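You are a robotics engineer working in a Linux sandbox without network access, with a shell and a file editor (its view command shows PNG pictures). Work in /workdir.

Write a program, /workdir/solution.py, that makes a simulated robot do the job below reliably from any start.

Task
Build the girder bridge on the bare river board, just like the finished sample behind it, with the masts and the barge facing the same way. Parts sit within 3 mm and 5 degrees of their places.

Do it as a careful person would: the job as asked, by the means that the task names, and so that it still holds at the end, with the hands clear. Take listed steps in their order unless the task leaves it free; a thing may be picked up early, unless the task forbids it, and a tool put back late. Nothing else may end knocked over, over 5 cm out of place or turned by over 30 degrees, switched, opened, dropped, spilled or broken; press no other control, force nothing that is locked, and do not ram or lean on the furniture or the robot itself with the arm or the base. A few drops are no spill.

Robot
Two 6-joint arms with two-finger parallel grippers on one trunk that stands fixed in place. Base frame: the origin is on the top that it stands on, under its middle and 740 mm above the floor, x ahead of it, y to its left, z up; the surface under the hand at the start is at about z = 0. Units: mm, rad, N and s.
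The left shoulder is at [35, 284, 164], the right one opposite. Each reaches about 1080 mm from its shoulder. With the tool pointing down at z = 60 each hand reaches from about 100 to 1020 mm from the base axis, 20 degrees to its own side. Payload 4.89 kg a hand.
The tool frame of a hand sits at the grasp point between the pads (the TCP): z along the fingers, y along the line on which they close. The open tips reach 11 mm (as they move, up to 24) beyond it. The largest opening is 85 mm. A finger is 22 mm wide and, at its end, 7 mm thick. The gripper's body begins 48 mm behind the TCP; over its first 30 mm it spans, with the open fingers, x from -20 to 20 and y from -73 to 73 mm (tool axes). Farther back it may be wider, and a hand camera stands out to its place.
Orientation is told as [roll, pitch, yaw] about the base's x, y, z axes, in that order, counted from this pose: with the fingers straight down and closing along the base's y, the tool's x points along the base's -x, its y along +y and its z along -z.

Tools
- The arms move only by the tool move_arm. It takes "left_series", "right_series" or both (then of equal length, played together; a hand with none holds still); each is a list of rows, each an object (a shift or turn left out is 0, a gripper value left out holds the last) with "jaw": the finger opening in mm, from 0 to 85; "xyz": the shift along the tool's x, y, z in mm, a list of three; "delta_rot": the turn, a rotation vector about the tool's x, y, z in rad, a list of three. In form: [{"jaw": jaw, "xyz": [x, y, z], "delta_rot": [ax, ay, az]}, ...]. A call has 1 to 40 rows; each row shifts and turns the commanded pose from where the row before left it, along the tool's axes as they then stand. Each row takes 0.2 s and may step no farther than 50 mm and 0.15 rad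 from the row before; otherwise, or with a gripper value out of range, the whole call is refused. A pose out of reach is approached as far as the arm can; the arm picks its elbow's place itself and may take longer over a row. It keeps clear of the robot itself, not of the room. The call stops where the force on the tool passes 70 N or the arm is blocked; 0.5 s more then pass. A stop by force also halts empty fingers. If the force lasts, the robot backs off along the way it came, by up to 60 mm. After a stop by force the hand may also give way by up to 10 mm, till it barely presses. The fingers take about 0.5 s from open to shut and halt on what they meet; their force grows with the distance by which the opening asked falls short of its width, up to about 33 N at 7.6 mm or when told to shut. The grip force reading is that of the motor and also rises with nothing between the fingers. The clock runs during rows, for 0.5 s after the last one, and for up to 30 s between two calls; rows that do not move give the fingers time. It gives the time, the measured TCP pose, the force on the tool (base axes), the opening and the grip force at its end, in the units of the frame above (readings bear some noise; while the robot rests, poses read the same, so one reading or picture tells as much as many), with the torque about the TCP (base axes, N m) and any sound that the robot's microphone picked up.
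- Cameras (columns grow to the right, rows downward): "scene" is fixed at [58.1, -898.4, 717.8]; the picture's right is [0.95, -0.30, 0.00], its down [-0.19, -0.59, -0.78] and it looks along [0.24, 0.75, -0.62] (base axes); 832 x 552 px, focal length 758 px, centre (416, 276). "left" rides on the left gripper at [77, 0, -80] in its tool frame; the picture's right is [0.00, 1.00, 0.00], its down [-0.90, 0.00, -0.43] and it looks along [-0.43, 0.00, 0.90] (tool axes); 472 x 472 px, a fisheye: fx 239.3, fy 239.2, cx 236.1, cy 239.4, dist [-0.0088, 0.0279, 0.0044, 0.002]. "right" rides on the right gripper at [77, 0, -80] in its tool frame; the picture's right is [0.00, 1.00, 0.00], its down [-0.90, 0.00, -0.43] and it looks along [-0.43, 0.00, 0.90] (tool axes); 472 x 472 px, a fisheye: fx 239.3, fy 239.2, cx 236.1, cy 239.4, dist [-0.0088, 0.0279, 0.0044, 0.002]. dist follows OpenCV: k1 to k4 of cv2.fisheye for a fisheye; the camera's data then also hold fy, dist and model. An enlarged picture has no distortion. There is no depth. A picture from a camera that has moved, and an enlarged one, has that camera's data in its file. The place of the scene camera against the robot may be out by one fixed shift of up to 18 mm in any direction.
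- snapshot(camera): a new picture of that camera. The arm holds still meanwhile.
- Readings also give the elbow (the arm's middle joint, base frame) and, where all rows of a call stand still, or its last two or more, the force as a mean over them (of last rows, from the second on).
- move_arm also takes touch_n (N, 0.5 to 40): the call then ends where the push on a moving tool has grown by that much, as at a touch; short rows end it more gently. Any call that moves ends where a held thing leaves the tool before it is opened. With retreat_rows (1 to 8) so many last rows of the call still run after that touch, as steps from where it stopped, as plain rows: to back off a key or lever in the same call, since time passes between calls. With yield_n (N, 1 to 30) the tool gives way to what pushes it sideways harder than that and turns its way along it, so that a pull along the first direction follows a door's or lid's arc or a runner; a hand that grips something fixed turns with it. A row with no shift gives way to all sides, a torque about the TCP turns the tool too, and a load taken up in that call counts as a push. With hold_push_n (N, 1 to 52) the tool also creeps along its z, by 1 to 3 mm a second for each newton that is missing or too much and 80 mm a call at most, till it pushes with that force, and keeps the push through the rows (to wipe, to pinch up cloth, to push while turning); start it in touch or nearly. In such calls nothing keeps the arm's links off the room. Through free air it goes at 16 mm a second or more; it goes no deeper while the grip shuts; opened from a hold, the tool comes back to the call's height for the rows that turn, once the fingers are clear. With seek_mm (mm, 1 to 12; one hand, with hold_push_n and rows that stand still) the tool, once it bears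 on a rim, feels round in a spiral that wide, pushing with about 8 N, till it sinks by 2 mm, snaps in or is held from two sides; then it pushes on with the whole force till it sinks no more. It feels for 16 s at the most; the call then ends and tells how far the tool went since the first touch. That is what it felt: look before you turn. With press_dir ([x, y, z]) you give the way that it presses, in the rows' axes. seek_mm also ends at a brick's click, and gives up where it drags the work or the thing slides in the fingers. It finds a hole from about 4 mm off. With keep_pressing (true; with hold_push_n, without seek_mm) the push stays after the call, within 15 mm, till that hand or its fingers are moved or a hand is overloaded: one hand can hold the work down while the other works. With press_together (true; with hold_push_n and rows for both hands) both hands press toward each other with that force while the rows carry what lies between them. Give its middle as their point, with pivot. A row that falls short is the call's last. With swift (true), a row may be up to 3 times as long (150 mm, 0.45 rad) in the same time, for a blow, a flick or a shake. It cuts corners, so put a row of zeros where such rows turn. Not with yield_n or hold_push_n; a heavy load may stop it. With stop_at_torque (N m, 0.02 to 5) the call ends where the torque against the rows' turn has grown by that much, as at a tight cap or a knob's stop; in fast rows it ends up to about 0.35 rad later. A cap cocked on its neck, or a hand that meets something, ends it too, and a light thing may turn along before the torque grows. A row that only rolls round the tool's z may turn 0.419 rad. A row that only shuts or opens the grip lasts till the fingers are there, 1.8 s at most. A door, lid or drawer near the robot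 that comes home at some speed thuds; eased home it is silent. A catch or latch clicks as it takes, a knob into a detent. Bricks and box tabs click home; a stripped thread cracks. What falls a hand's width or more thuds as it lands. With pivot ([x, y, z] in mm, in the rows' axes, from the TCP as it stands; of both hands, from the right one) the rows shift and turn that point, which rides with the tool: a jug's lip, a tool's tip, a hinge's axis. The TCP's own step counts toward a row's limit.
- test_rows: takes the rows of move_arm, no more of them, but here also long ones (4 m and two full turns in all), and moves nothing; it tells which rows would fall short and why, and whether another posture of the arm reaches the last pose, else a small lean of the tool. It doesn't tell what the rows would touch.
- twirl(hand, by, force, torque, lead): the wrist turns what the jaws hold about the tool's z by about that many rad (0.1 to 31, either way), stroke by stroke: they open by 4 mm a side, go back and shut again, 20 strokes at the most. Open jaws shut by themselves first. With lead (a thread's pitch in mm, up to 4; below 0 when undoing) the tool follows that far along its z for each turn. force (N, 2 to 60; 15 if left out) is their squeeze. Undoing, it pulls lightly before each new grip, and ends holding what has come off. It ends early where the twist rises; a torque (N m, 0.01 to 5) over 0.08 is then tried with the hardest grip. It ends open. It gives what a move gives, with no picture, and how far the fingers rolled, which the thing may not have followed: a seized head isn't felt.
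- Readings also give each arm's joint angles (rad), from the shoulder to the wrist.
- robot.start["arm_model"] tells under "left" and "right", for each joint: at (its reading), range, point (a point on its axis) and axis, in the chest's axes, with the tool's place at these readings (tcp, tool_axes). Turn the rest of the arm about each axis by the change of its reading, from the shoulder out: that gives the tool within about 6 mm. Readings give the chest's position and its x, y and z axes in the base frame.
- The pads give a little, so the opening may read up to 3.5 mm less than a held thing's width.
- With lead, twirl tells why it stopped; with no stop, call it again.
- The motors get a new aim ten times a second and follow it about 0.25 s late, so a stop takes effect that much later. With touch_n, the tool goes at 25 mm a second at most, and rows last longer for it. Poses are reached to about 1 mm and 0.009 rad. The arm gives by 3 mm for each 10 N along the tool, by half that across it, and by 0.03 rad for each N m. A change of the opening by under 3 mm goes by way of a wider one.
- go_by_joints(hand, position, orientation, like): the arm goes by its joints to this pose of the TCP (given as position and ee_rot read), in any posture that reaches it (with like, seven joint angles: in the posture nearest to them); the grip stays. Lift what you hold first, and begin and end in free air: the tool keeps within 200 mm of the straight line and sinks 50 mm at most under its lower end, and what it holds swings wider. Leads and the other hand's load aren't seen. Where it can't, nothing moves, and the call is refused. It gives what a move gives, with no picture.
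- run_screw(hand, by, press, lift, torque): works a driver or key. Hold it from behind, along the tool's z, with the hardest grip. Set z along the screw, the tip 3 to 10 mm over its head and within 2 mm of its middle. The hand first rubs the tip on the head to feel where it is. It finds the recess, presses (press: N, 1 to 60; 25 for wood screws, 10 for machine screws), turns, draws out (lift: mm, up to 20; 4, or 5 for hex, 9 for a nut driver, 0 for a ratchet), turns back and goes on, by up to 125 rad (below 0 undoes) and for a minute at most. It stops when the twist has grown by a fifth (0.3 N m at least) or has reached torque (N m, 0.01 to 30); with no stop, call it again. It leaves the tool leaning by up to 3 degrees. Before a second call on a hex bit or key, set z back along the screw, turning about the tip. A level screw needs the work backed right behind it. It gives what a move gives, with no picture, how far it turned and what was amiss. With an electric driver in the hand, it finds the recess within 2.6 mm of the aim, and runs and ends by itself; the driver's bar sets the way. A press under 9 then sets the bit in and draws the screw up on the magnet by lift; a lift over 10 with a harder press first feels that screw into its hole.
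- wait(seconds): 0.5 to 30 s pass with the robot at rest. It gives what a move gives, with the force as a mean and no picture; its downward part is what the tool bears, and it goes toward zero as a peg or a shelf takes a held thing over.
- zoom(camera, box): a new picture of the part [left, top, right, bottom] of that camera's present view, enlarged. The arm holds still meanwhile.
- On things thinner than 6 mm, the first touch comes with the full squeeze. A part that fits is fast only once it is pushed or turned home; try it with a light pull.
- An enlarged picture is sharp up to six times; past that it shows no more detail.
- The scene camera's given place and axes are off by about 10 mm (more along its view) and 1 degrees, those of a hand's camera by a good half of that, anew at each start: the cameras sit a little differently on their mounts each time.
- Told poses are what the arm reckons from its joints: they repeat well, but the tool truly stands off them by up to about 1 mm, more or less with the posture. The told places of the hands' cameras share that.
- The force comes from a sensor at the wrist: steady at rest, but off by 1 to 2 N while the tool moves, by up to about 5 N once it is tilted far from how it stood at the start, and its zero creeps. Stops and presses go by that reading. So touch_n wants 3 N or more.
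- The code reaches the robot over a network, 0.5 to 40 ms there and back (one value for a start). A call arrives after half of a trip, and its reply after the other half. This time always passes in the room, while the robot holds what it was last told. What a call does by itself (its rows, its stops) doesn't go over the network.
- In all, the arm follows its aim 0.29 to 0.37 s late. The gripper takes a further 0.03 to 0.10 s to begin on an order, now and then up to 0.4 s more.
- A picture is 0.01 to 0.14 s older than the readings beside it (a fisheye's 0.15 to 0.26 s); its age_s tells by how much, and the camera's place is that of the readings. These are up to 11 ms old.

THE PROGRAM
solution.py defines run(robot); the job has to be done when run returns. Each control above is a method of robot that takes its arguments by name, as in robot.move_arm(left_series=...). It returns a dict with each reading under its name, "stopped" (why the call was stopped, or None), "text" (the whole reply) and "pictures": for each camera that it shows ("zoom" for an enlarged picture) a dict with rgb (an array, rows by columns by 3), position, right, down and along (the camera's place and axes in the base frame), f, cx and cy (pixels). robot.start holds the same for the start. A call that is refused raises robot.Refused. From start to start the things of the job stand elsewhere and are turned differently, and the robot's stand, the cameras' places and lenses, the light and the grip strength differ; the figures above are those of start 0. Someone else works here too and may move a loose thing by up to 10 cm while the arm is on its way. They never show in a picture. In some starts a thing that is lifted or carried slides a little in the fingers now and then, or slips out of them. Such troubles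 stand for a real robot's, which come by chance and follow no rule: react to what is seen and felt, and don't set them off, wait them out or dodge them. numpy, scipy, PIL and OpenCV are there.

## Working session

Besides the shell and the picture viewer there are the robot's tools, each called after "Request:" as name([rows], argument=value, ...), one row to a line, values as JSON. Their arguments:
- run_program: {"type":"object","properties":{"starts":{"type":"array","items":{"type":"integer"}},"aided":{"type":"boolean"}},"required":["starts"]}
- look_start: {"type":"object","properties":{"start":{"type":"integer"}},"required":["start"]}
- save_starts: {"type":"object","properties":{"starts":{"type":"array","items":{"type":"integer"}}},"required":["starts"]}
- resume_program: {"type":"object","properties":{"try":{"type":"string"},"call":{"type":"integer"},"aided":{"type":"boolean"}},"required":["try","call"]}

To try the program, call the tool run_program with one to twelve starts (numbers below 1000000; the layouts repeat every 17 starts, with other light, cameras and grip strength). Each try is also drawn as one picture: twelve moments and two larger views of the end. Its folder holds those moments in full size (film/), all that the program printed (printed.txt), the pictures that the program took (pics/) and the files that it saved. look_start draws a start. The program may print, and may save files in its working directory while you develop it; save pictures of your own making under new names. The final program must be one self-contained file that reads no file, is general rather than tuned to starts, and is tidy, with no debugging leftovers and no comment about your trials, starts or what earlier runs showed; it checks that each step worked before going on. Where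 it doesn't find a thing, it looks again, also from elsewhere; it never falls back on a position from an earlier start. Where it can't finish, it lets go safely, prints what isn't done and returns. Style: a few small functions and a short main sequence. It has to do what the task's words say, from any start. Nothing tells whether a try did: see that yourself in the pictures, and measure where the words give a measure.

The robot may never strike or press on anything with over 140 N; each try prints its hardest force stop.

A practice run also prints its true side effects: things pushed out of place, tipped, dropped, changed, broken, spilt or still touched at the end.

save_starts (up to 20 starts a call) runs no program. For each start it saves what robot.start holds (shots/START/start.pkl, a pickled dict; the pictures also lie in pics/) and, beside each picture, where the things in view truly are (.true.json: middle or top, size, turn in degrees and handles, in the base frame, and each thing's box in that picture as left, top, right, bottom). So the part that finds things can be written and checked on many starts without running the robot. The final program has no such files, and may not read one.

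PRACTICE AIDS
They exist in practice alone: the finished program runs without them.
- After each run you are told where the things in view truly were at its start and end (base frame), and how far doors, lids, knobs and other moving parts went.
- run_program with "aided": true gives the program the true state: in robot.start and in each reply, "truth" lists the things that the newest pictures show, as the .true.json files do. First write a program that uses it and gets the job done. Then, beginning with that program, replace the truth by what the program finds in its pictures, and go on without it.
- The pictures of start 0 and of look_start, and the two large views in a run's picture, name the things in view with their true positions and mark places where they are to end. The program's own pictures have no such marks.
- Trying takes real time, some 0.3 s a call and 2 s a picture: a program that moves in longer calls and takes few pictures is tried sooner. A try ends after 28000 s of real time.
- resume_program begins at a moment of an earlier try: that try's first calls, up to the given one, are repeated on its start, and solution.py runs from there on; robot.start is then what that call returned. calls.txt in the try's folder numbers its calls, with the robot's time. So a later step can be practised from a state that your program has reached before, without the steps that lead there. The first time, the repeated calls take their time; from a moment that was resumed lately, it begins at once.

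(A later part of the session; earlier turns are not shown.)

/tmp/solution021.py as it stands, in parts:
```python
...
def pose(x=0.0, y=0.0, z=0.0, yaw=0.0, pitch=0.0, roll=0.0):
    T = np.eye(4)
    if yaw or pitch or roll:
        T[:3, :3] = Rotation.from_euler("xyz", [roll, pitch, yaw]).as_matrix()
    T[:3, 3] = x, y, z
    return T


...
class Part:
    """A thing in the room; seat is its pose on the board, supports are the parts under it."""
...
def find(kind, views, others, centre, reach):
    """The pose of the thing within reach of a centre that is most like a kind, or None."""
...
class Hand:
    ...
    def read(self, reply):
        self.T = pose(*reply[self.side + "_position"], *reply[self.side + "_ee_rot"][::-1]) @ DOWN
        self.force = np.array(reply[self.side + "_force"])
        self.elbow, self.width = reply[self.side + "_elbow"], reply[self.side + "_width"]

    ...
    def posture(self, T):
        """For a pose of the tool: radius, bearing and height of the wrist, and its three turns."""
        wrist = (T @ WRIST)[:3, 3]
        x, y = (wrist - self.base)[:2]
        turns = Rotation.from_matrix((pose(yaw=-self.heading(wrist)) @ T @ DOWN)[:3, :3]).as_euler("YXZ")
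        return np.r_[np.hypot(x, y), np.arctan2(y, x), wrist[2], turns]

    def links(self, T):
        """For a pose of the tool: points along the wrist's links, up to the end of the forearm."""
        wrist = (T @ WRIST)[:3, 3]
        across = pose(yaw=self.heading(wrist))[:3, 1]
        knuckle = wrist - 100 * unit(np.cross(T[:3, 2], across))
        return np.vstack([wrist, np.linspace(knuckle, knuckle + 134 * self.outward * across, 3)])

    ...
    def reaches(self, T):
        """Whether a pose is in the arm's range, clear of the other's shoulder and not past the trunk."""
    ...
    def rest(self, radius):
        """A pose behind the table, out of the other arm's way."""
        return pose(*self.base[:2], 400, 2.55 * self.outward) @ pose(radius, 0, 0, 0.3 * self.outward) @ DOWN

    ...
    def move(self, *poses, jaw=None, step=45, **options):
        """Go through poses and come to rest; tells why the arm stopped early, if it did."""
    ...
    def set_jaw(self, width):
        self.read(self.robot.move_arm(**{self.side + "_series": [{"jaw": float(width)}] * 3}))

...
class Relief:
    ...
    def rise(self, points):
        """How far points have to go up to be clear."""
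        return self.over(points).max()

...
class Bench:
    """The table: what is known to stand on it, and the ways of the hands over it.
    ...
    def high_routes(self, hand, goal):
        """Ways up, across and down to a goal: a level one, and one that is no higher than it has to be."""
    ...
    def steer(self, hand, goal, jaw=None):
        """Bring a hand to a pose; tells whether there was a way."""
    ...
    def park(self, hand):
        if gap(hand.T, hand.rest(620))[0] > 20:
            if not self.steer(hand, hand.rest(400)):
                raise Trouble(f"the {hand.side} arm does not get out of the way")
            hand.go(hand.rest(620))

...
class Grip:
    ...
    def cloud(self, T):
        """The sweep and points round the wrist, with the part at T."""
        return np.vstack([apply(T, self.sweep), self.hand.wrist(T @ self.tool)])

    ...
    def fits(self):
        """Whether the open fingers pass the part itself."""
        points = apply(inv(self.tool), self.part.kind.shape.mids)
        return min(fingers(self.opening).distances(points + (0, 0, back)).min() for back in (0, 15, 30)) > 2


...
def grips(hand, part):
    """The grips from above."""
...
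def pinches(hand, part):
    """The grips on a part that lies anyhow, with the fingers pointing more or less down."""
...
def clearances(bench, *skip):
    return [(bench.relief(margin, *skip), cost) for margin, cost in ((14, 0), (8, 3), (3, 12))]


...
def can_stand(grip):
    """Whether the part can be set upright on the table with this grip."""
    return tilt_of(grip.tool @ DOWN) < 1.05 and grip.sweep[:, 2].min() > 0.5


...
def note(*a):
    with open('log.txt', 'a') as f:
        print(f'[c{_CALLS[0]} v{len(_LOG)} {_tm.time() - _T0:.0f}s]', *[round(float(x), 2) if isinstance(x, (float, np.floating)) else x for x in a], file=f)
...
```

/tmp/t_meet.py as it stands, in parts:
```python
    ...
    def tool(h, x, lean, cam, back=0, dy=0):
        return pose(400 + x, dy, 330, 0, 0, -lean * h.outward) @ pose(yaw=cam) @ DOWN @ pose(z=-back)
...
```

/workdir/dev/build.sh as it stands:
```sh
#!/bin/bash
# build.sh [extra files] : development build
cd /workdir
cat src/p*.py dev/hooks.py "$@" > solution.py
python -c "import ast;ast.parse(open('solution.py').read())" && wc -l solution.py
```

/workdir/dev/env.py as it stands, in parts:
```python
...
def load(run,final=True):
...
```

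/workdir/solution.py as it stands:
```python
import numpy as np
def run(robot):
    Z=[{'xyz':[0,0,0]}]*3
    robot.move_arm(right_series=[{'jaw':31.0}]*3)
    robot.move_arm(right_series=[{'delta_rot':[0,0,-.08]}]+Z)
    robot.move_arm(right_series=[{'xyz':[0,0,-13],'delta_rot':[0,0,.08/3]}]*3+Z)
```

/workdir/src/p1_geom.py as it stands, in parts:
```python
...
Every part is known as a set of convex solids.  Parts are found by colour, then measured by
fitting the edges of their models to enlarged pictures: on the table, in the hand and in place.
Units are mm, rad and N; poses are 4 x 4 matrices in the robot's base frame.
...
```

```bash
cd /workdir; cat > /tmp/g10.py <<'EOF'

def run(robot):
    robot.start = {**robot.start}
    b = Bench(robot); b.back = 728
    part = Part(GIRDER, pose(194, 373, 0, np.radians(-120.3))); b.loose = [part]
    b.board.T = pose(329, 100, 0, -np.pi / 2)
    for h in b.hands: b.park(h)
    reliefs = clearances(b, part); out = []
    for h in b.hands:
        h.go(h.rest(400)); b.steer(h, pose(420, 150, 250) @ DOWN)
        cands = [('g', g) for g in grips(h, part) if g.spare == 12]
        P = list(pinches(h, part)); cands += [('p', g) for i, g in enumerate(P) if i % 30 == 0]
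        for tag, g in cands:
            T = part.T; tool = T @ g.tool
            if not (g.fits() and can_stand(g)): continue
            tight = next((c for r, c in reliefs if r.rise(g.cloud(T)) < 0.3), np.inf)
            radius, *_, bend, spin = h.posture(tool)
            if radius < 140 or abs(spin) > 3.1 or tight == np.inf: continue
            route = b.high_routes(h, T @ g.hover)[1]
            rows = h.rows(route[::-1][::len(route) // 20 + 1][::-1] + [tool], 1000, 3)
            try: text = robot.test_rows(**{h.side + '_series': rows})['text']
            except robot.Refused as e: text = 'REFUSED fall short ' + str(e)
            note(h.side, tag, 'OK ' if 'fall short' not in text else 'NO ', h.reaches(tool), h.reaches(pose(z=110) @ T @ g.hover), g.width, g.tool[:3, 3], 'z', tool[:3, 2], 'x', tool[:3,0], 'r', round(radius), round(bend, 2), round(spin, 2), 'fore', round(np.linalg.norm(h.links(tool)[-1] - h.base)), tight, len(rows), text[text.find('row'):][:90] if 'fall short' in text else '')
        b.park(h)
EOF
dev/build.sh /tmp/g10.py
```

```text
1991 solution.py
```

Request:
resume_program(try="021_start78", call=0)

```text
refused: call: 1 to 1162 in that try
```

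```bash
cd /workdir; head -4 runs/021_start78/calls.txt; python - <<'EOF'
s=open('/tmp/g10.py').read()
import pickle,base64
st=pickle.load(open('/workdir/shots/10/start.pkl','rb'))
st={k:v for k,v in st.items() if k not in('text','truth')}
st['pictures']={k:{a:b for a,b in v.items() if a!='rgb'} for k,v in st['pictures'].items()}
s=s.replace("    robot.start = {**robot.start}\n","    now = robot.wait(seconds=0.5); robot.start = _pk.loads(_b64.b64decode(%r))\n"%base64.b64encode(pickle.dumps(st)))
s=s.replace("b.back = 728\n","b.back = 728\n    for h in b.hands: h.read(now)\n")
open('/tmp/g10.py','w').write(s)
EOF
dev/build.sh /tmp/g10.py
```

```text
1 0.1 s test_rows
2 8.8 s move_arm
3 13.7 s move_arm
4 16.0 s move_arm
1992 solution.py
```

Request:
resume_program(try="021_start78", call=1)

```text
start 78: the program ran to its end; ended at 103 s after 177 calls; force stops 0; side effects: none; picture: runs/026_start78/film.png
truly, at the start (base frame, mm): stone pier middle [189.0, 90.0, 26.0], turned 92.0 degrees; red barge middle [508.0, 3.0, 10.0], turned -98.0 degrees; stone abutment middle [485.0, -202.0, 31.0], turned -73.0 degrees; track deck middle [441.0, -70.0, 9.0], turned -96.0 degrees; green top brace middle [477.0, -342.0, 5.0], turned 152.0 degrees; catenary mast middle [441.0, 155.0, 43.0], turned -57.0 degrees; green side girder middle [240.0, -242.0, 35.0], turned -127.0 degrees; green side girder middle [336.0, -186.0, 35.0], turned 86.0 degrees; stone abutment middle [167.0, 160.0, 31.0], turned -130.0 degrees; track deck middle [546.0, 408.0, 9.0], turned 24.0 degrees; green top brace middle [314.0, 506.0, 5.0], turned 87.0 degrees; catenary mast middle [438.0, 209.0, 43.0], turned 70.0 degrees; green side girder middle [189.0, 376.0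, 35.0], turned -120.0 degrees; green side girder middle [401.0, 384.0, 35.0], turned 77.0 degrees; black headlamp middle [456.0, 627.0, 10.0], turned 160.0 degrees; black headlamp middle [396.0, 635.0, 10.0], turned -160.0 degrees
truly, at the end (base frame, mm): stone pier middle [189.0, 90.0, 26.0], turned 92.0 degrees; red barge middle [508.0, 3.0, 10.0], turned -98.0 degrees; stone abutment middle [485.0, -202.0, 31.0], turned -73.0 degrees; track deck middle [441.0, -70.0, 9.0], turned -96.0 degrees; green top brace middle [477.0, -342.0, 5.0], turned 152.0 degrees; catenary mast middle [441.0, 155.0, 43.0], turned -57.0 degrees; green side girder middle [240.0, -242.0, 35.0], turned -127.0 degrees; green side girder middle [336.0, -186.0, 35.0], turned 86.0 degrees; stone abutment middle [167.0, 160.0, 31.0], turned -130.0 degrees; track deck middle [546.0, 408.0, 9.0], turned 24.0 degrees; green top brace middle [314.0, 506.0, 5.0], turned 87.0 degrees; catenary mast middle [438.0, 209.0, 43.0], turned 70.0 degrees; green side girder middle [189.0, 376.0, 35.0], turned -120.0 degrees; green side girder middle [401.0, 384.0, 35.0], turned 77.0 degrees
```

```bash
cd /workdir; grep -v ">> test" runs/026_start78/log.txt | cut -d']' -f2- | sed 's/the arm would meet the robot.s body/BODY/; s/row [0-9, ]*(//' | cut -c1-175 | awk '$3=="OK" || $4=="True"' | head -90; grep -v ">> test" runs/026_start78/log.txt | awk '{print $4,$6,$7}' | sort | uniq -c
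```

```text
 left p NO  True True 7 [-36.32   0.    67.27] z [-0.44 -0.75 -0.5 ] x [-0.25 -0.43  0.87] r 306 -0.02 0.01 fore 251 0 11 row 11: BODY; short by 6.0 mm and 0.0 rad; no clear
 left p NO  True True 7 [-34.66   0.    69.63] z [-0.39 -0.66 -0.64] x [-0.32 -0.55  0.77] r 284 -0.02 0.01 fore 231 0 20 row 20: BODY; short by 8.0 mm and 0.0 rad; no clear
 left p NO  True True 7 [-32.63   0.    71.66] z [-0.32 -0.55 -0.77] x [-0.39 -0.66  0.64] r 256 -0.02 0.02 fore 212 0 19 row 19: BODY; short by 30.0 mm and 0.0 rad; no clea
 left p NO  True True 7 [36.32  0.   67.27] z [ 0.44  0.75 -0.5 ] x [0.25 0.43 0.87] r 260 0.89 -0.79 fore 167 0 19 row 19: BODY; short by 46.0 mm and 0.0 rad; no clea
 left p NO  True True 7 [ 7.68  0.   67.27] z [-0.44 -0.75 -0.5 ] x [-0.25 -0.43  0.87] r 268 -0.02 0.01 fore 213 0 20 row 20: BODY; short by 38.0 mm and 0.0 rad; no clea
 left p NO  True True 7 [ 9.34  0.   69.63] z [-0.39 -0.66 -0.64] x [-0.32 -0.55  0.77] r 246 -0.02 0.02 fore 198 0 19 row 19: BODY; short by 79.0 mm and 0.017 rad; no cl
 left p NO  True True 7 [36.32  0.   67.27] z [ 0.44  0.75 -0.5 ] x [-0.25 -0.43 -0.87] r 260 0.89 2.35 fore 167 0 12 row 12: BODY; short by 46.0 mm and 0.0 rad; no clea
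 left p NO  True True 7 [-14.32   0.    67.27] z [-0.44 -0.75 -0.5 ] x [-0.25 -0.43  0.87] r 287 -0.02 0.01 fore 232 0 11 row 11: BODY; short by 24.0 mm and 0.0 rad; no clea
 left p NO  True True 7 [-12.66   0.    69.63] z [-0.39 -0.66 -0.64] x [-0.32 -0.55  0.77] r 265 -0.02 0.02 fore 214 0 20 row 20: BODY; short by 30.0 mm and 0.0 rad; no clea
 left p NO  True True 7 [-10.63   0.    71.66] z [-0.32 -0.55 -0.77] x [-0.39 -0.66  0.64] r 238 -0.02 0.02 fore 198 0 18 row 16: BODY; short by 3.0 mm and 0.017 rad
     37 left NO False
     10 left NO True
    106 right NO False
```

```bash
cd /workdir; grep -v ">> test" runs/026_start78/log.txt | cut -d']' -f2- | sed 's/the arm would meet the robot.s body/BODY/; s/row [0-9, ]*(//' | cut -c1-200 | grep " g " ; grep ">> test" runs/026_start78/log.txt | grep -c "another posture";  grep ">> test" runs/026_start78/log.txt | sed -n '1,6p;50,58p' | cut -c1-420
```

```text
 left g NO  False False 7 [ 0.    0.   72.53] z [ 0.  0. -1.] x [0.5  0.86 0.  ] r 142 0.0 -2.99 fore 160 3 18 row 17: BODY; short by 129.0 mm and 0.052 rad; 
 left g NO  False False 7 [-7.25  0.   74.69] z [-0.15 -0.26 -0.96] x [ 0.48  0.82 -0.3 ] r 175 -0.02 -3.09 fore 172 0 18 row 15: BODY; short by 69.0 mm and 0.10
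 left g NO  False False 7 [ 0.    0.   72.53] z [ 0.  0. -1.] x [-0.5  -0.86  0.  ] r 142 0.0 0.15 fore 160 3 13 row 12: BODY; short by 137.0 mm and 0.0 rad; no
 left g NO  False False 7 [-7.25  0.   74.69] z [-0.15 -0.26 -0.96] x [-0.48 -0.82  0.3 ] r 175 -0.02 0.05 fore 172 0 16 row 14: BODY; short by 13.0 mm and 0.122 ra
 left g NO  False True 7 [-12.82   0.    74.66] z [-0.26 -0.45 -0.85] x [-0.43 -0.74  0.52] r 217 -0.02 0.03 fore 190 0 18 row 16: BODY; short by 10.0 mm and 0.07 rad; no
 left g NO  False False 7 [-20.     0.    72.53] z [ 0.  0. -1.] x [0.5  0.86 0.  ] r 147 0.0 -3.04 fore 156 0 18 row 16: BODY; short by 4.0 mm and 0.0 rad; 
 left g NO  False False 7 [-20.     0.    72.53] z [ 0.  0. -1.] x [-0.5  -0.86  0.  ] r 147 0.0 0.1 fore 156 0 13 row 11: BODY; short by 10.0 mm and 0.105 ra
 left g NO  False False 7 [-27.25   0.    74.69] z [-0.15 -0.26 -0.96] x [-0.48 -0.82  0.3 ] r 188 -0.01 0.04 fore 175 0 16 row 14: BODY; short by 7.0 mm and 0.052 rad
 left g NO  False True 7 [-32.82   0.    74.66] z [-0.26 -0.45 -0.85] x [-0.43 -0.74  0.52] r 233 -0.02 0.03 fore 199 0 18 row 17: BODY; short by 11.0 mm and 0.0 rad; no 
 left g NO  False False 7 [27.25  0.   74.69] z [ 0.15  0.26 -0.96] x [0.48 0.82 0.3 ] r 157 0.26 -2.14 fore 127 3 13 row 12: BODY; short by 85.0 mm and 0.035 rad; n
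 left g NO  False False 7 [12.75  0.   74.69] z [-0.15 -0.26 -0.96] x [ 0.48  0.82 -0.3 ] r 164 -0.02 -3.08 fore 171 3 18 row 14: BODY; short by 51.0 mm and 
 left g NO  False False 7 [12.75  0.   74.69] z [-0.15 -0.26 -0.96] x [-0.48 -0.82  0.3 ] r 164 -0.02 0.06 fore 171 3 15 row 14: BODY; short by 123.0 mm and 0.0 rad; no
 left g NO  False False 7 [27.25 -0.   74.69] z [ 0.15  0.26 -0.96] x [-0.48 -0.82 -0.3 ] r 157 0.26 1.0 fore 127 3 13 row 12: BODY; short by 109.0 mm and 0.0 rad; no
 left g NO  False False 7 [ 7.18  0.   74.66] z [-0.26 -0.45 -0.85] x [-0.43 -0.74  0.52] r 202 -0.02 0.03 fore 182 0 17 row 15: BODY; short by 12.0 mm and 0.105 ra
 right g NO  False False 7 [ 0.    0.   72.53] z [ 0.  0. -1.] x [0.5  0.86 0.  ] r 804 0.0 2.95 fore 709 3 20 row 19: the arm would meet the other arm; short by 78.0 mm and 0.052 rad; no c
 right g NO  False False 7 [ 7.25  0.   74.69] z [ 0.15  0.26 -0.96] x [0.48 0.82 0.3 ] r 731 -0.06 2.94 fore 633 3 20 row 19: the arm would meet the other arm; short by 66.0 mm and 0.052 rad; no c
 right g NO  False False 7 [-7.25  0.   74.69] z [-0.15 -0.26 -0.96] x [ 0.48  0.82 -0.3 ] r 878 0.05 2.97 fore 791 0 20 row 18: joint 3 at its end (1 is at the shoulder); short by 35.0 mm and 0.
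 right g NO  False False 7 [12.82  0.   74.66] z [ 0.26  0.45 -0.85] x [0.43 0.74 0.52] r 676 -0.12 2.94 fore 580 3 20 row 19: the arm would meet the other arm; short by 48.0 mm and 0.035 rad; no c
 right g NO  False False 7 [-12.82   0.    74.66] z [-0.26 -0.45 -0.85] x [ 0.43  0.74 -0.52] r 936 0.09 3.0 fore 857 0 20 row 15: joint 3 at its end (1 is at the shoulder); short by 21
 right g NO  False False 7 [ 0.    0.   72.53] z [ 0.  0. -1.] x [-0.5  -0.86  0.  ] r 804 0.0 -0.19 fore 709 3 13 row 12: the arm would meet the other arm; short by 86.0 mm and 0.0 rad; no cle
 right g NO  False False 7 [-7.25  0.   74.69] z [-0.15 -0.26 -0.96] x [-0.48 -0.82  0.3 ] r 878 0.05 -0.17 fore 791 0 14 row 11: joint 3 at its end (1 is at the shoulder); short by 7.0 mm and
 right g NO  False False 7 [ 7.25 -0.   74.69] z [ 0.15  0.26 -0.96] x [-0.48 -0.82 -0.3 ] r 731 -0.06 -0.21 fore 633 3 12 row 11: the arm would meet the other arm; short by 73.0 mm and 0.0 rad; no cl
 right g NO  False False 7 [-12.82   0.    74.66] z [-0.26 -0.45 -0.85] x [-0.43 -0.74  0.52] r 936 0.09 -0.14 fore 857 0 16 row 11: joint 3 at its end (1 is at the shoulder); short by 10.0 mm an
 right g NO  False False 7 [12.82 -0.   74.66] z [ 0.26  0.45 -0.85] x [-0.43 -0.74 -0.52] r 676 -0.12 -0.2 fore 580 3 13 row 12: the arm would meet the other arm; short by 55.0 mm and 0.0 rad; no cle
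 right g NO  False False 7 [-20.     0.    72.53] z [ 0.  0. -1.] x [0.5  0.86 0.  ] r 823 0.0 2.95 fore 728 0 20 row 19: the arm would meet the other arm; short by 70.0 mm and 0.07 rad; no cl
 right g NO  False False 7 [-12.75   0.    74.69] z [ 0.15  0.26 -0.96] x [0.48 0.82 0.3 ] r 749 -0.06 2.94 fore 651 3 20 row 19: the arm would meet the other arm; short by 66.0 mm and 0.052 rad; no c
 right g NO  False False 7 [-27.25   0.    74.69] z [-0.15 -0.26 -0.96] x [ 0.48  0.82 -0.3 ] r 897 0.05 2.98 fore 810 0 20 row 18: joint 3 at its end (1 is at the shoulder); short by 68.0 mm and 0.
 right g NO  False False 7 [-7.18  0.   74.66] z [ 0.26  0.45 -0.85] x [0.43 0.74 0.52] r 694 -0.12 2.95 fore 598 3 20 row 19: the arm would meet the other arm; short by 53.0 mm and 0.035 rad; no c
 right g NO  False False 7 [-32.82   0.    74.66] z [-0.26 -0.45 -0.85] x [ 0.43  0.74 -0.52] r 955 0.08 3.0 fore 876 0 20 row 14: joint 3 at its end (1 is at the shoulder); short b
 right g NO  False False 7 [-20.     0.    72.53] z [ 0.  0. -1.] x [-0.5  -0.86  0.  ] r 823 0.0 -0.19 fore 728 0 13 row 12: the arm would meet the other arm; short by 82.0 mm and 0.0 rad; no cle
 right g NO  False False 7 [-27.25   0.    74.69] z [-0.15 -0.26 -0.96] x [-0.48 -0.82  0.3 ] r 897 0.05 -0.16 fore 810 0 14 row 11: joint 3 at its end (1 is at the shoulder); short by 27.0 mm an
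 right g NO  False False 7 [-12.75  -0.    74.69] z [ 0.15  0.26 -0.96] x [-0.48 -0.82 -0.3 ] r 749 -0.06 -0.2 fore 651 3 12 row 11: the arm would meet the other arm; short by 75.0 mm and 0.0 rad; no 
 right g NO  False False 7 [-32.82   0.    74.66] z [-0.26 -0.45 -0.85] x [-0.43 -0.74  0.52] r 955 0.08 -0.14 fore 876 0 16 row 11: joint 3 at its end (1 is at the shoulder); short by 20.0 mm an
 right g NO  False False 7 [-7.18 -0.   74.66] z [ 0.26  0.45 -0.85] x [-0.43 -0.74 -0.52] r 694 -0.12 -0.2 fore 598 3 13 row 12: the arm would meet the other arm; short by 61.0 mm and 0.0 rad; no cle
 right g NO  False False 7 [20.    0.   72.53] z [ 0.  0. -1.] x [0.5  0.86 0.  ] r 785 0.0 2.94 fore 690 3 20 row 19: the arm would meet the other arm; short by 77.0 mm and 0.052 rad; no c
 right g NO  False False 7 [27.25  0.   74.69] z [ 0.15  0.26 -0.96] x [0.48 0.82 0.3 ] r 713 -0.06 2.93 fore 615 3 19 row 18: the arm would meet the other arm; short by 62.0 mm and 0.052 rad; no c
 right g NO  False False 7 [12.75  0.   74.69] z [-0.15 -0.26 -0.96] x [ 0.48  0.82 -0.3 ] r 859 0.05 2.97 fore 772 3 20 row 18: joint 3 at its end (1 is at the shoulder); short by 24.0 mm and 0.
 right g NO  False False 7 [32.82  0.   74.66] z [ 0.26  0.45 -0.85] x [0.43 0.74 0.52] r 657 -0.13 2.93 fore 562 3 19 row 18: the arm would meet the other arm; short by 29.0 mm and 0.017 rad; no c
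 right g NO  False False 7 [ 7.18  0.   74.66] z [-0.26 -0.45 -0.85] x [ 0.43  0.74 -0.52] r 917 0.09 3.0 fore 838 0 20 row 15: joint 3 at its end (1 is at the shoulder); short by 9.
 right g NO  False False 7 [20.    0.   72.53] z [ 0.  0. -1.] x [-0.5  -0.86  0.  ] r 785 0.0 -0.2 fore 690 3 13 row 12: the arm would meet the other arm; short by 86.0 mm and 0.0 rad; no cle
 right g NO  False False 7 [12.75  0.   74.69] z [-0.15 -0.26 -0.96] x [-0.48 -0.82  0.3 ] r 859 0.05 -0.17 fore 772 3 14 row 11: joint 3 at its end (1 is at the shoulder); short by 6.0 mm and
 right g NO  False False 7 [27.25 -0.   74.69] z [ 0.15  0.26 -0.96] x [-0.48 -0.82 -0.3 ] r 713 -0.06 -0.21 fore 615 3 12 row 11: the arm would meet the other arm; short by 70.0 mm and 0.0 rad; no cl
 right g NO  False False 7 [ 7.18  0.   74.66] z [-0.26 -0.45 -0.85] x [-0.43 -0.74  0.52] r 917 0.09 -0.14 fore 838 0 15 row 11: joint 3 at its end (1 is at the shoulder); short by 59.0 m
 right g NO  False False 7 [32.82 -0.   74.66] z [ 0.26  0.45 -0.85] x [-0.43 -0.74 -0.52] r 657 -0.13 -0.21 fore 562 3 14 row 13: the arm would meet the other arm; short by 35.0 mm and 0.0 rad; no cl
0
```

```bash
cd /workdir; python - <<'EOF'
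s=open('/tmp/g10.py').read()
i=s.index("    reliefs = clearances")
s=s[:i]+'''
    L, Rr = b.hands
    def trial(h, tag, which):
        for g in which:
            T = part.T; tool = T @ g.tool
            route = b.high_routes(h, T @ g.hover)[1]
            rows = h.rows(route[::-1][::len(route) // 20 + 1][::-1] + [tool], 1000, 3)
            text = robot.test_rows(**{h.side + '_series': rows})['text']
            note(h.side, tag, 'OK ' if 'fall short' not in text else 'NO ', g.tool[:3, 3], 'z', tool[:3, 2], len(rows), text[text.find('(row'):][:200] if 'fall short' in text else '')
    def some(h): return [g for g in grips(h, part) if g.spare == 12 and abs(h.posture(part.T @ g.tool)[5]) < 1.5 and np.linalg.norm(h.links(part.T @ g.tool)[-1] - h.base) < 760 and h.posture(part.T @ g.tool)[0] > 160]
    Rr.go(Rr.rest(400)); b.steer(Rr, pose(420, 150, 250) @ DOWN)
    trial(Rr, 'wide', some(Rr)); Rr.set_jaw(19); trial(Rr, 'narrow', some(Rr))
    for bearing in (3.1, 1.7):
        goal = pose(*L.base[:2], 400, bearing) @ pose(500, 0, 0, .3) @ DOWN
        note(L.move(*L.arc(L.T, goal)))
        trial(Rr, f'park{bearing}', some(Rr))
    L.move(*L.arc(L.T, L.rest(620))); b.park(Rr)
    L.go(L.rest(400)); b.steer(L, pose(420, 150, 250) @ DOWN); L.set_jaw(19)
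    trial(L, 'narrow', some(L) + [g for i, g in enumerate(pinches(L, part)) if i % 30 == 0 and g.width == 7 and L.reaches(part.T @ g.tool)])
'''
open('/tmp/g10b.py','w').write(s)
EOF
dev/build.sh /tmp/g10b.py
```

```text
1994 solution.py
```

Request:
resume_program(try="021_start78", call=1)

```text
start 78: the program ran to its end; ended at 94 s after 79 calls; force stops 0; side effects: none; picture: runs/027_start78/film.png
truly, at the start (base frame, mm): stone pier middle [189.0, 90.0, 26.0], turned 92.0 degrees; red barge middle [508.0, 3.0, 10.0], turned -98.0 degrees; stone abutment middle [485.0, -202.0, 31.0], turned -73.0 degrees; track deck middle [441.0, -70.0, 9.0], turned -96.0 degrees; green top brace middle [477.0, -342.0, 5.0], turned 152.0 degrees; catenary mast middle [441.0, 155.0, 43.0], turned -57.0 degrees; green side girder middle [240.0, -242.0, 35.0], turned -127.0 degrees; green side girder middle [336.0, -186.0, 35.0], turned 86.0 degrees; stone abutment middle [167.0, 160.0, 31.0], turned -130.0 degrees; track deck middle [546.0, 408.0, 9.0], turned 24.0 degrees; green top brace middle [314.0, 506.0, 5.0], turned 87.0 degrees; catenary mast middle [438.0, 209.0, 43.0], turned 70.0 degrees; green side girder middle [189.0, 376.0, 35.0], turned -120.0 degrees; green side girder middle [401.0, 384.0, 35.0], turned 77.0 degrees; black headlamp middle [456.0, 627.0, 10.0], turned 160.0 degrees; black headlamp middle [396.0, 635.0, 10.0], turned -160.0 degrees
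truly, at the end (base frame, mm): stone pier middle [189.0, 90.0, 26.0], turned 92.0 degrees; red barge middle [508.0, 3.0, 10.0], turned -98.0 degrees; stone abutment middle [485.0, -202.0, 31.0], turned -73.0 degrees; track deck middle [441.0, -70.0, 9.0], turned -96.0 degrees; green top brace middle [477.0, -342.0, 5.0], turned 152.0 degrees; catenary mast middle [441.0, 155.0, 43.0], turned -57.0 degrees; green side girder middle [240.0, -242.0, 35.0], turned -127.0 degrees; green side girder middle [336.0, -186.0, 35.0], turned 86.0 degrees; stone abutment middle [167.0, 160.0, 31.0], turned -130.0 degrees; track deck middle [546.0, 408.0, 9.0], turned 24.0 degrees; green top brace middle [314.0, 506.0, 5.0], turned 87.0 degrees; catenary mast middle [438.0, 209.0, 43.0], turned 70.0 degrees; green side girder middle [189.0, 376.0, 35.0], turned -120.0 degrees; green side girder middle [401.0, 384.0, 35.0], turned 77.0 degrees; river board middle [329.0, 100.0, 10.0], turned -90.0 degrees
```

```bash
cd /workdir; grep -v ">> test" runs/027_start78/log.txt | cut -d']' -f2- | sed 's/the arm would meet the robot.s body/BODY/; s/the arm would meet the other arm/OTHER/; s/no clear posture reaches the last pose from here/-/' | cut -c1-220
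```

```text
 right wide NO  [ 0.    0.   72.53] z [ 0.  0. -1.] 13 (row 12: OTHER; short by 87.0 mm and 0.0 rad; -; it does with the tool turned by [0.262, 0.454, 0.0] rad about the base axes)
 right wide NO  [ 7.25 -0.   74.69] z [ 0.15  0.26 -0.96] 13 (row 12: OTHER; short by 75.0 mm and 0.0 rad; -; it does with the tool turned by [0.122, 0.209, 0.07] rad about the base axes)
 right wide NO  [12.82 -0.   74.66] z [ 0.26  0.45 -0.85] 13 (row 12: OTHER; short by 58.0 mm and 0.0 rad; -; it does with the tool turned by [-0.157, 0.454, 0.192] rad about the base axe
 right wide NO  [-20.     0.    72.53] z [ 0.  0. -1.] 13 (row 12: OTHER; short by 83.0 mm and 0.0 rad; -; it does with the tool turned by [0.262, 0.454, 0.0] rad about the base axes)
 right wide NO  [-12.75  -0.    74.69] z [ 0.15  0.26 -0.96] 13 (row 12: OTHER; short by 76.0 mm and 0.0 rad; -; it does with the tool turned by [-0.14, 0.489, 0.105] rad about the base axes
 right wide NO  [-7.18 -0.   74.66] z [ 0.26  0.45 -0.85] 13 (row 12: OTHER; short by 63.0 mm and 0.0 rad; -; it does with the tool turned by [-0.157, 0.454, 0.192] rad about the base axe
 right wide NO  [20.    0.   72.53] z [ 0.  0. -1.] 13 (row 12: OTHER; short by 86.0 mm and 0.0 rad; -; it does with the tool turned by [-0.14, 0.506, 0.0] rad about the base axes)
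 right wide NO  [27.25 -0.   74.69] z [ 0.15  0.26 -0.96] 13 (row 12: OTHER; short by 72.0 mm and 0.0 rad; -; it does with the tool turned by [-0.14, 0.489, 0.105] rad about the base axes
 right wide NO  [32.82 -0.   74.66] z [ 0.26  0.45 -0.85] 14 (row 13: OTHER; short by 36.0 mm and 0.0 rad; -; it does with the tool turned by [0.227, 0.384, 0.279] rad about the base axes
 right narrow NO  [ 0.    0.   72.53] z [ 0.  0. -1.] 13 (row 12: OTHER; short by 39.0 mm and 0.0 rad; -; it does with the tool turned by [-0.07, 0.262, 0.0] rad about the base axes)
 right narrow NO  [ 7.25 -0.   74.69] z [ 0.15  0.26 -0.96] 13 (row 12: OTHER; short by 23.0 mm and 0.0 rad; -; it does with the tool turned by [-0.07, 0.244, 0.052] rad about the base axes
 right narrow NO  [12.82 -0.   74.66] z [ 0.26  0.45 -0.85] 13 (row 13: OTHER; short by 23.0 mm and 0.0 rad; -; it does with the tool turned by [-0.087, 0.227, 0.087] rad about the base axe
 right narrow NO  [-20.     0.    72.53] z [ 0.  0. -1.] 13 (row 12: OTHER; short by 35.0 mm and 0.0 rad; another posture of the arm reaches the last pose)
 right narrow NO  [-12.75  -0.    74.69] z [ 0.15  0.26 -0.96] 13 (row 12: OTHER; short by 27.0 mm and 0.0 rad; -; it does with the tool turned by [-0.07, 0.244, 0.052] rad about the base axes
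 right narrow NO  [-7.18 -0.   74.66] z [ 0.26  0.45 -0.85] 13 (row 13: OTHER; short by 46.0 mm and 0.0 rad; -; it does with the tool turned by [-0.087, 0.227, 0.087] rad about the base axe
 right narrow NO  [20.    0.   72.53] z [ 0.  0. -1.] 13 (row 12: OTHER; short by 39.0 mm and 0.0 rad; -; it does with the tool turned by [-0.07, 0.262, 0.0] rad about the base axes)
 right narrow NO  [27.25 -0.   74.69] z [ 0.15  0.26 -0.96] 13 (row 13: OTHER; short by 30.0 mm and 0.0 rad; -; it does with the tool turned by [-0.07, 0.244, 0.052] rad about the base axes
 right narrow OK  [32.82 -0.   74.66] z [ 0.26  0.45 -0.85] 14 
 None
 right park3.1 NO  [ 0.    0.   72.53] z [ 0.  0. -1.] 13 (row 12: OTHER; short by 27.0 mm and 0.0 rad; -; it does with the tool turned by [-0.07, 0.262, 0.0] rad about the base axes)
 right park3.1 NO  [ 7.25 -0.   74.69] z [ 0.15  0.26 -0.96] 13 (row 12: OTHER; short by 4.0 mm and 0.0 rad; -; it does with the tool turned by [-0.07, 0.244, 0.052] rad about the base axes)
 right park3.1 NO  [12.82 -0.   74.66] z [ 0.26  0.45 -0.85] 13 (row 13: OTHER; short by 20.0 mm and 0.0 rad; -; it does with the tool turned by [-0.087, 0.227, 0.087] rad about the base axe
 right park3.1 NO  [-20.     0.    72.53] z [ 0.  0. -1.] 13 (row 12: OTHER; short by 13.0 mm and 0.0 rad; another posture of the arm reaches the last pose)
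 right park3.1 NO  [-12.75  -0.    74.69] z [ 0.15  0.26 -0.96] 13 (row 12: OTHER; short by 12.0 mm and 0.0 rad; -; it does with the tool turned by [-0.07, 0.244, 0.052] rad about the base axes
 right park3.1 NO  [-7.18 -0.   74.66] z [ 0.26  0.45 -0.85] 13 (row 13: OTHER; short by 42.0 mm and 0.0 rad; -; it does with the tool turned by [-0.087, 0.227, 0.087] rad about the base axe
 right park3.1 NO  [20.    0.   72.53] z [ 0.  0. -1.] 13 (row 12: OTHER; short by 25.0 mm and 0.0 rad; -; it does with the tool turned by [-0.07, 0.262, 0.0] rad about the base axes)
 right park3.1 NO  [27.25 -0.   74.69] z [ 0.15  0.26 -0.96] 13 (row 13: OTHER; short by 27.0 mm and 0.0 rad; -; it does with the tool turned by [-0.07, 0.244, 0.052] rad about the base axes
 right park3.1 OK  [32.82 -0.   74.66] z [ 0.26  0.45 -0.85] 14 
 None
 right park1.7 NO  [ 0.    0.   72.53] z [ 0.  0. -1.] 13 (row 10: OTHER; short by 7.0 mm and 0.017 rad; -; it does with the tool turned by [0.506, 0.14, 0.0] rad about the base axes)
 right park1.7 NO  [ 7.25 -0.   74.69] z [ 0.15  0.26 -0.96] 13 (row 12: OTHER; short by 58.0 mm and 0.0 rad; -; it does with the tool turned by [0.122, 0.209, 0.07] rad about the base axes)
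 right park1.7 NO  [12.82 -0.   74.66] z [ 0.26  0.45 -0.85] 13 (row 12: OTHER; short by 29.0 mm and 0.0 rad; -; it does with the tool turned by [-0.087, 0.227, 0.087] rad about the base axe
 right park1.7 NO  [-20.     0.    72.53] z [ 0.  0. -1.] 13 (row 10: OTHER; short by 29.0 mm and 0.087 rad; -)
 right park1.7 NO  [-12.75  -0.    74.69] z [ 0.15  0.26 -0.96] 13 (row 11: OTHER; short by 9.0 mm and 0.035 rad; -; it does with the tool turned by [0.244, 0.052, 0.052] rad about the base axe
 right park1.7 NO  [-7.18 -0.   74.66] z [ 0.26  0.45 -0.85] 13 (row 12: OTHER; short by 43.0 mm and 0.0 rad; -; it does with the tool turned by [0.105, 0.192, 0.14] rad about the base axes)
 right park1.7 NO  [20.    0.   72.53] z [ 0.  0. -1.] 13 (row 12: OTHER; short by 84.0 mm and 0.0 rad; -; it does with the tool turned by [0.14, 0.227, 0.0] rad about the base axes)
 right park1.7 NO  [27.25 -0.   74.69] z [ 0.15  0.26 -0.96] 13 (row 12: OTHER; short by 53.0 mm and 0.0 rad; -; it does with the tool turned by [0.122, 0.209, 0.07] rad about the base axes)
 right park1.7 OK  [32.82 -0.   74.66] z [ 0.26  0.45 -0.85] 14 
 left narrow NO  [-7.25  0.   74.69] z [-0.15 -0.26 -0.96] 16 (row 13: BODY; short by 13.0 mm and 0.087 rad; -; it does with the tool turned by [-0.14, 0.489, -0.105] rad about the bas
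 left narrow NO  [-12.82   0.    74.66] z [-0.26 -0.45 -0.85] 18 (row 15: BODY; short by 4.0 mm and 0.017 rad; -; it does with the tool turned by [-0.157, 0.454, -0.192] rad about the bas
 left narrow NO  [12.82 -0.   74.66] z [ 0.26  0.45 -0.85] 15 (row 14: BODY; short by 35.0 mm and 0.0 rad; -; it does with the tool turned by [0.105, 0.192, 0.14] rad about the base ax
 left narrow NO  [-27.25   0.    74.69] z [-0.15 -0.26 -0.96] 16 (row 13: BODY; short by 10.0 mm and 0.052 rad; -; it does with the tool turned by [-0.14, 0.489, -0.105] rad about the bas
 left narrow NO  [-32.82   0.    74.66] z [-0.26 -0.45 -0.85] 18 (row 16: BODY; short by 9.0 mm and 0.07 rad; -; it does with the tool turned by [-0.087, 0.227, -0.105] rad about the base
 left narrow NO  [-7.18 -0.   74.66] z [ 0.26  0.45 -0.85] 14 (row 13: BODY; short by 40.0 mm and 0.0 rad; -; it does with the tool turned by [-0.157, 0.454, 0.192] rad about the base 
 left narrow NO  [12.75  0.   74.69] z [-0.15 -0.26 -0.96] 15 (row 12: BODY; short by 18.0 mm and 0.122 rad; -; it does with the tool turned by [0.244, 0.436, -0.157] rad about the bas
 left narrow NO  [ 7.18  0.   74.66] z [-0.26 -0.45 -0.85] 17 (row 14: BODY; short by 13.0 mm and 0.07 rad; -; it does with the tool turned by [-0.157, 0.454, -0.192] rad about the bas
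 left narrow OK  [-36.32   0.    67.27] z [-0.44 -0.75 -0.5 ] 11 
 left narrow NO  [-34.66   0.    69.63] z [-0.39 -0.66 -0.64] 20 (row 18: BODY; short by 4.0 mm and 0.035 rad; -; it does with the tool turned by [-0.227, 0.14, 0.0] rad about the base ax
 left narrow NO  [-32.63   0.    71.66] z [-0.32 -0.55 -0.77] 19 (row 17: BODY; short by 7.0 mm and 0.052 rad; -; it does with the tool turned by [-0.227, 0.14, 0.0] rad about the base ax
 left narrow NO  [36.32  0.   67.27] z [ 0.44  0.75 -0.5 ] 19 (row 19: BODY; short by 4.0 mm and 0.0 rad; -; it does with the tool turned by [0.07, 0.105, 0.227] rad about the base axe
 left narrow NO  [ 7.68  0.   67.27] z [-0.44 -0.75 -0.5 ] 11 (row 10: BODY; short by 6.0 mm and 0.035 rad; -; it does with the tool turned by [-0.105, 0.175, -0.157] rad about the bas
 left narrow NO  [ 9.34  0.   69.63] z [-0.39 -0.66 -0.64] 19 (row 16: BODY; short by 3.0 mm and 0.017 rad; -; it does with the tool turned by [-0.192, 0.384, -0.279] rad about the bas
 left narrow NO  [36.32  0.   67.27] z [ 0.44  0.75 -0.5 ] 12 (row 12: BODY; short by 4.0 mm and 0.0 rad; -; it does with the tool turned by [-0.122, 0.175, 0.157] rad about the base a
 left narrow NO  [-14.32   0.    67.27] z [-0.44 -0.75 -0.5 ] 11 (row 11: BODY; short by 11.0 mm and 0.0 rad; -; it does with the tool turned by [-0.227, 0.14, 0.0] rad about the base axe
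 left narrow NO  [-12.66   0.    69.63] z [-0.39 -0.66 -0.64] 20 (row 18: BODY; short by 8.0 mm and 0.07 rad; -; it does with the tool turned by [-0.105, 0.192, -0.14] rad about the base 
 left narrow NO  [-10.63   0.    71.66] z [-0.32 -0.55 -0.77] 19 (row 17: BODY; short by 14.0 mm and 0.105 rad; -; it does with the tool turned by [-0.175, 0.436, -0.244] rad about the ba
```

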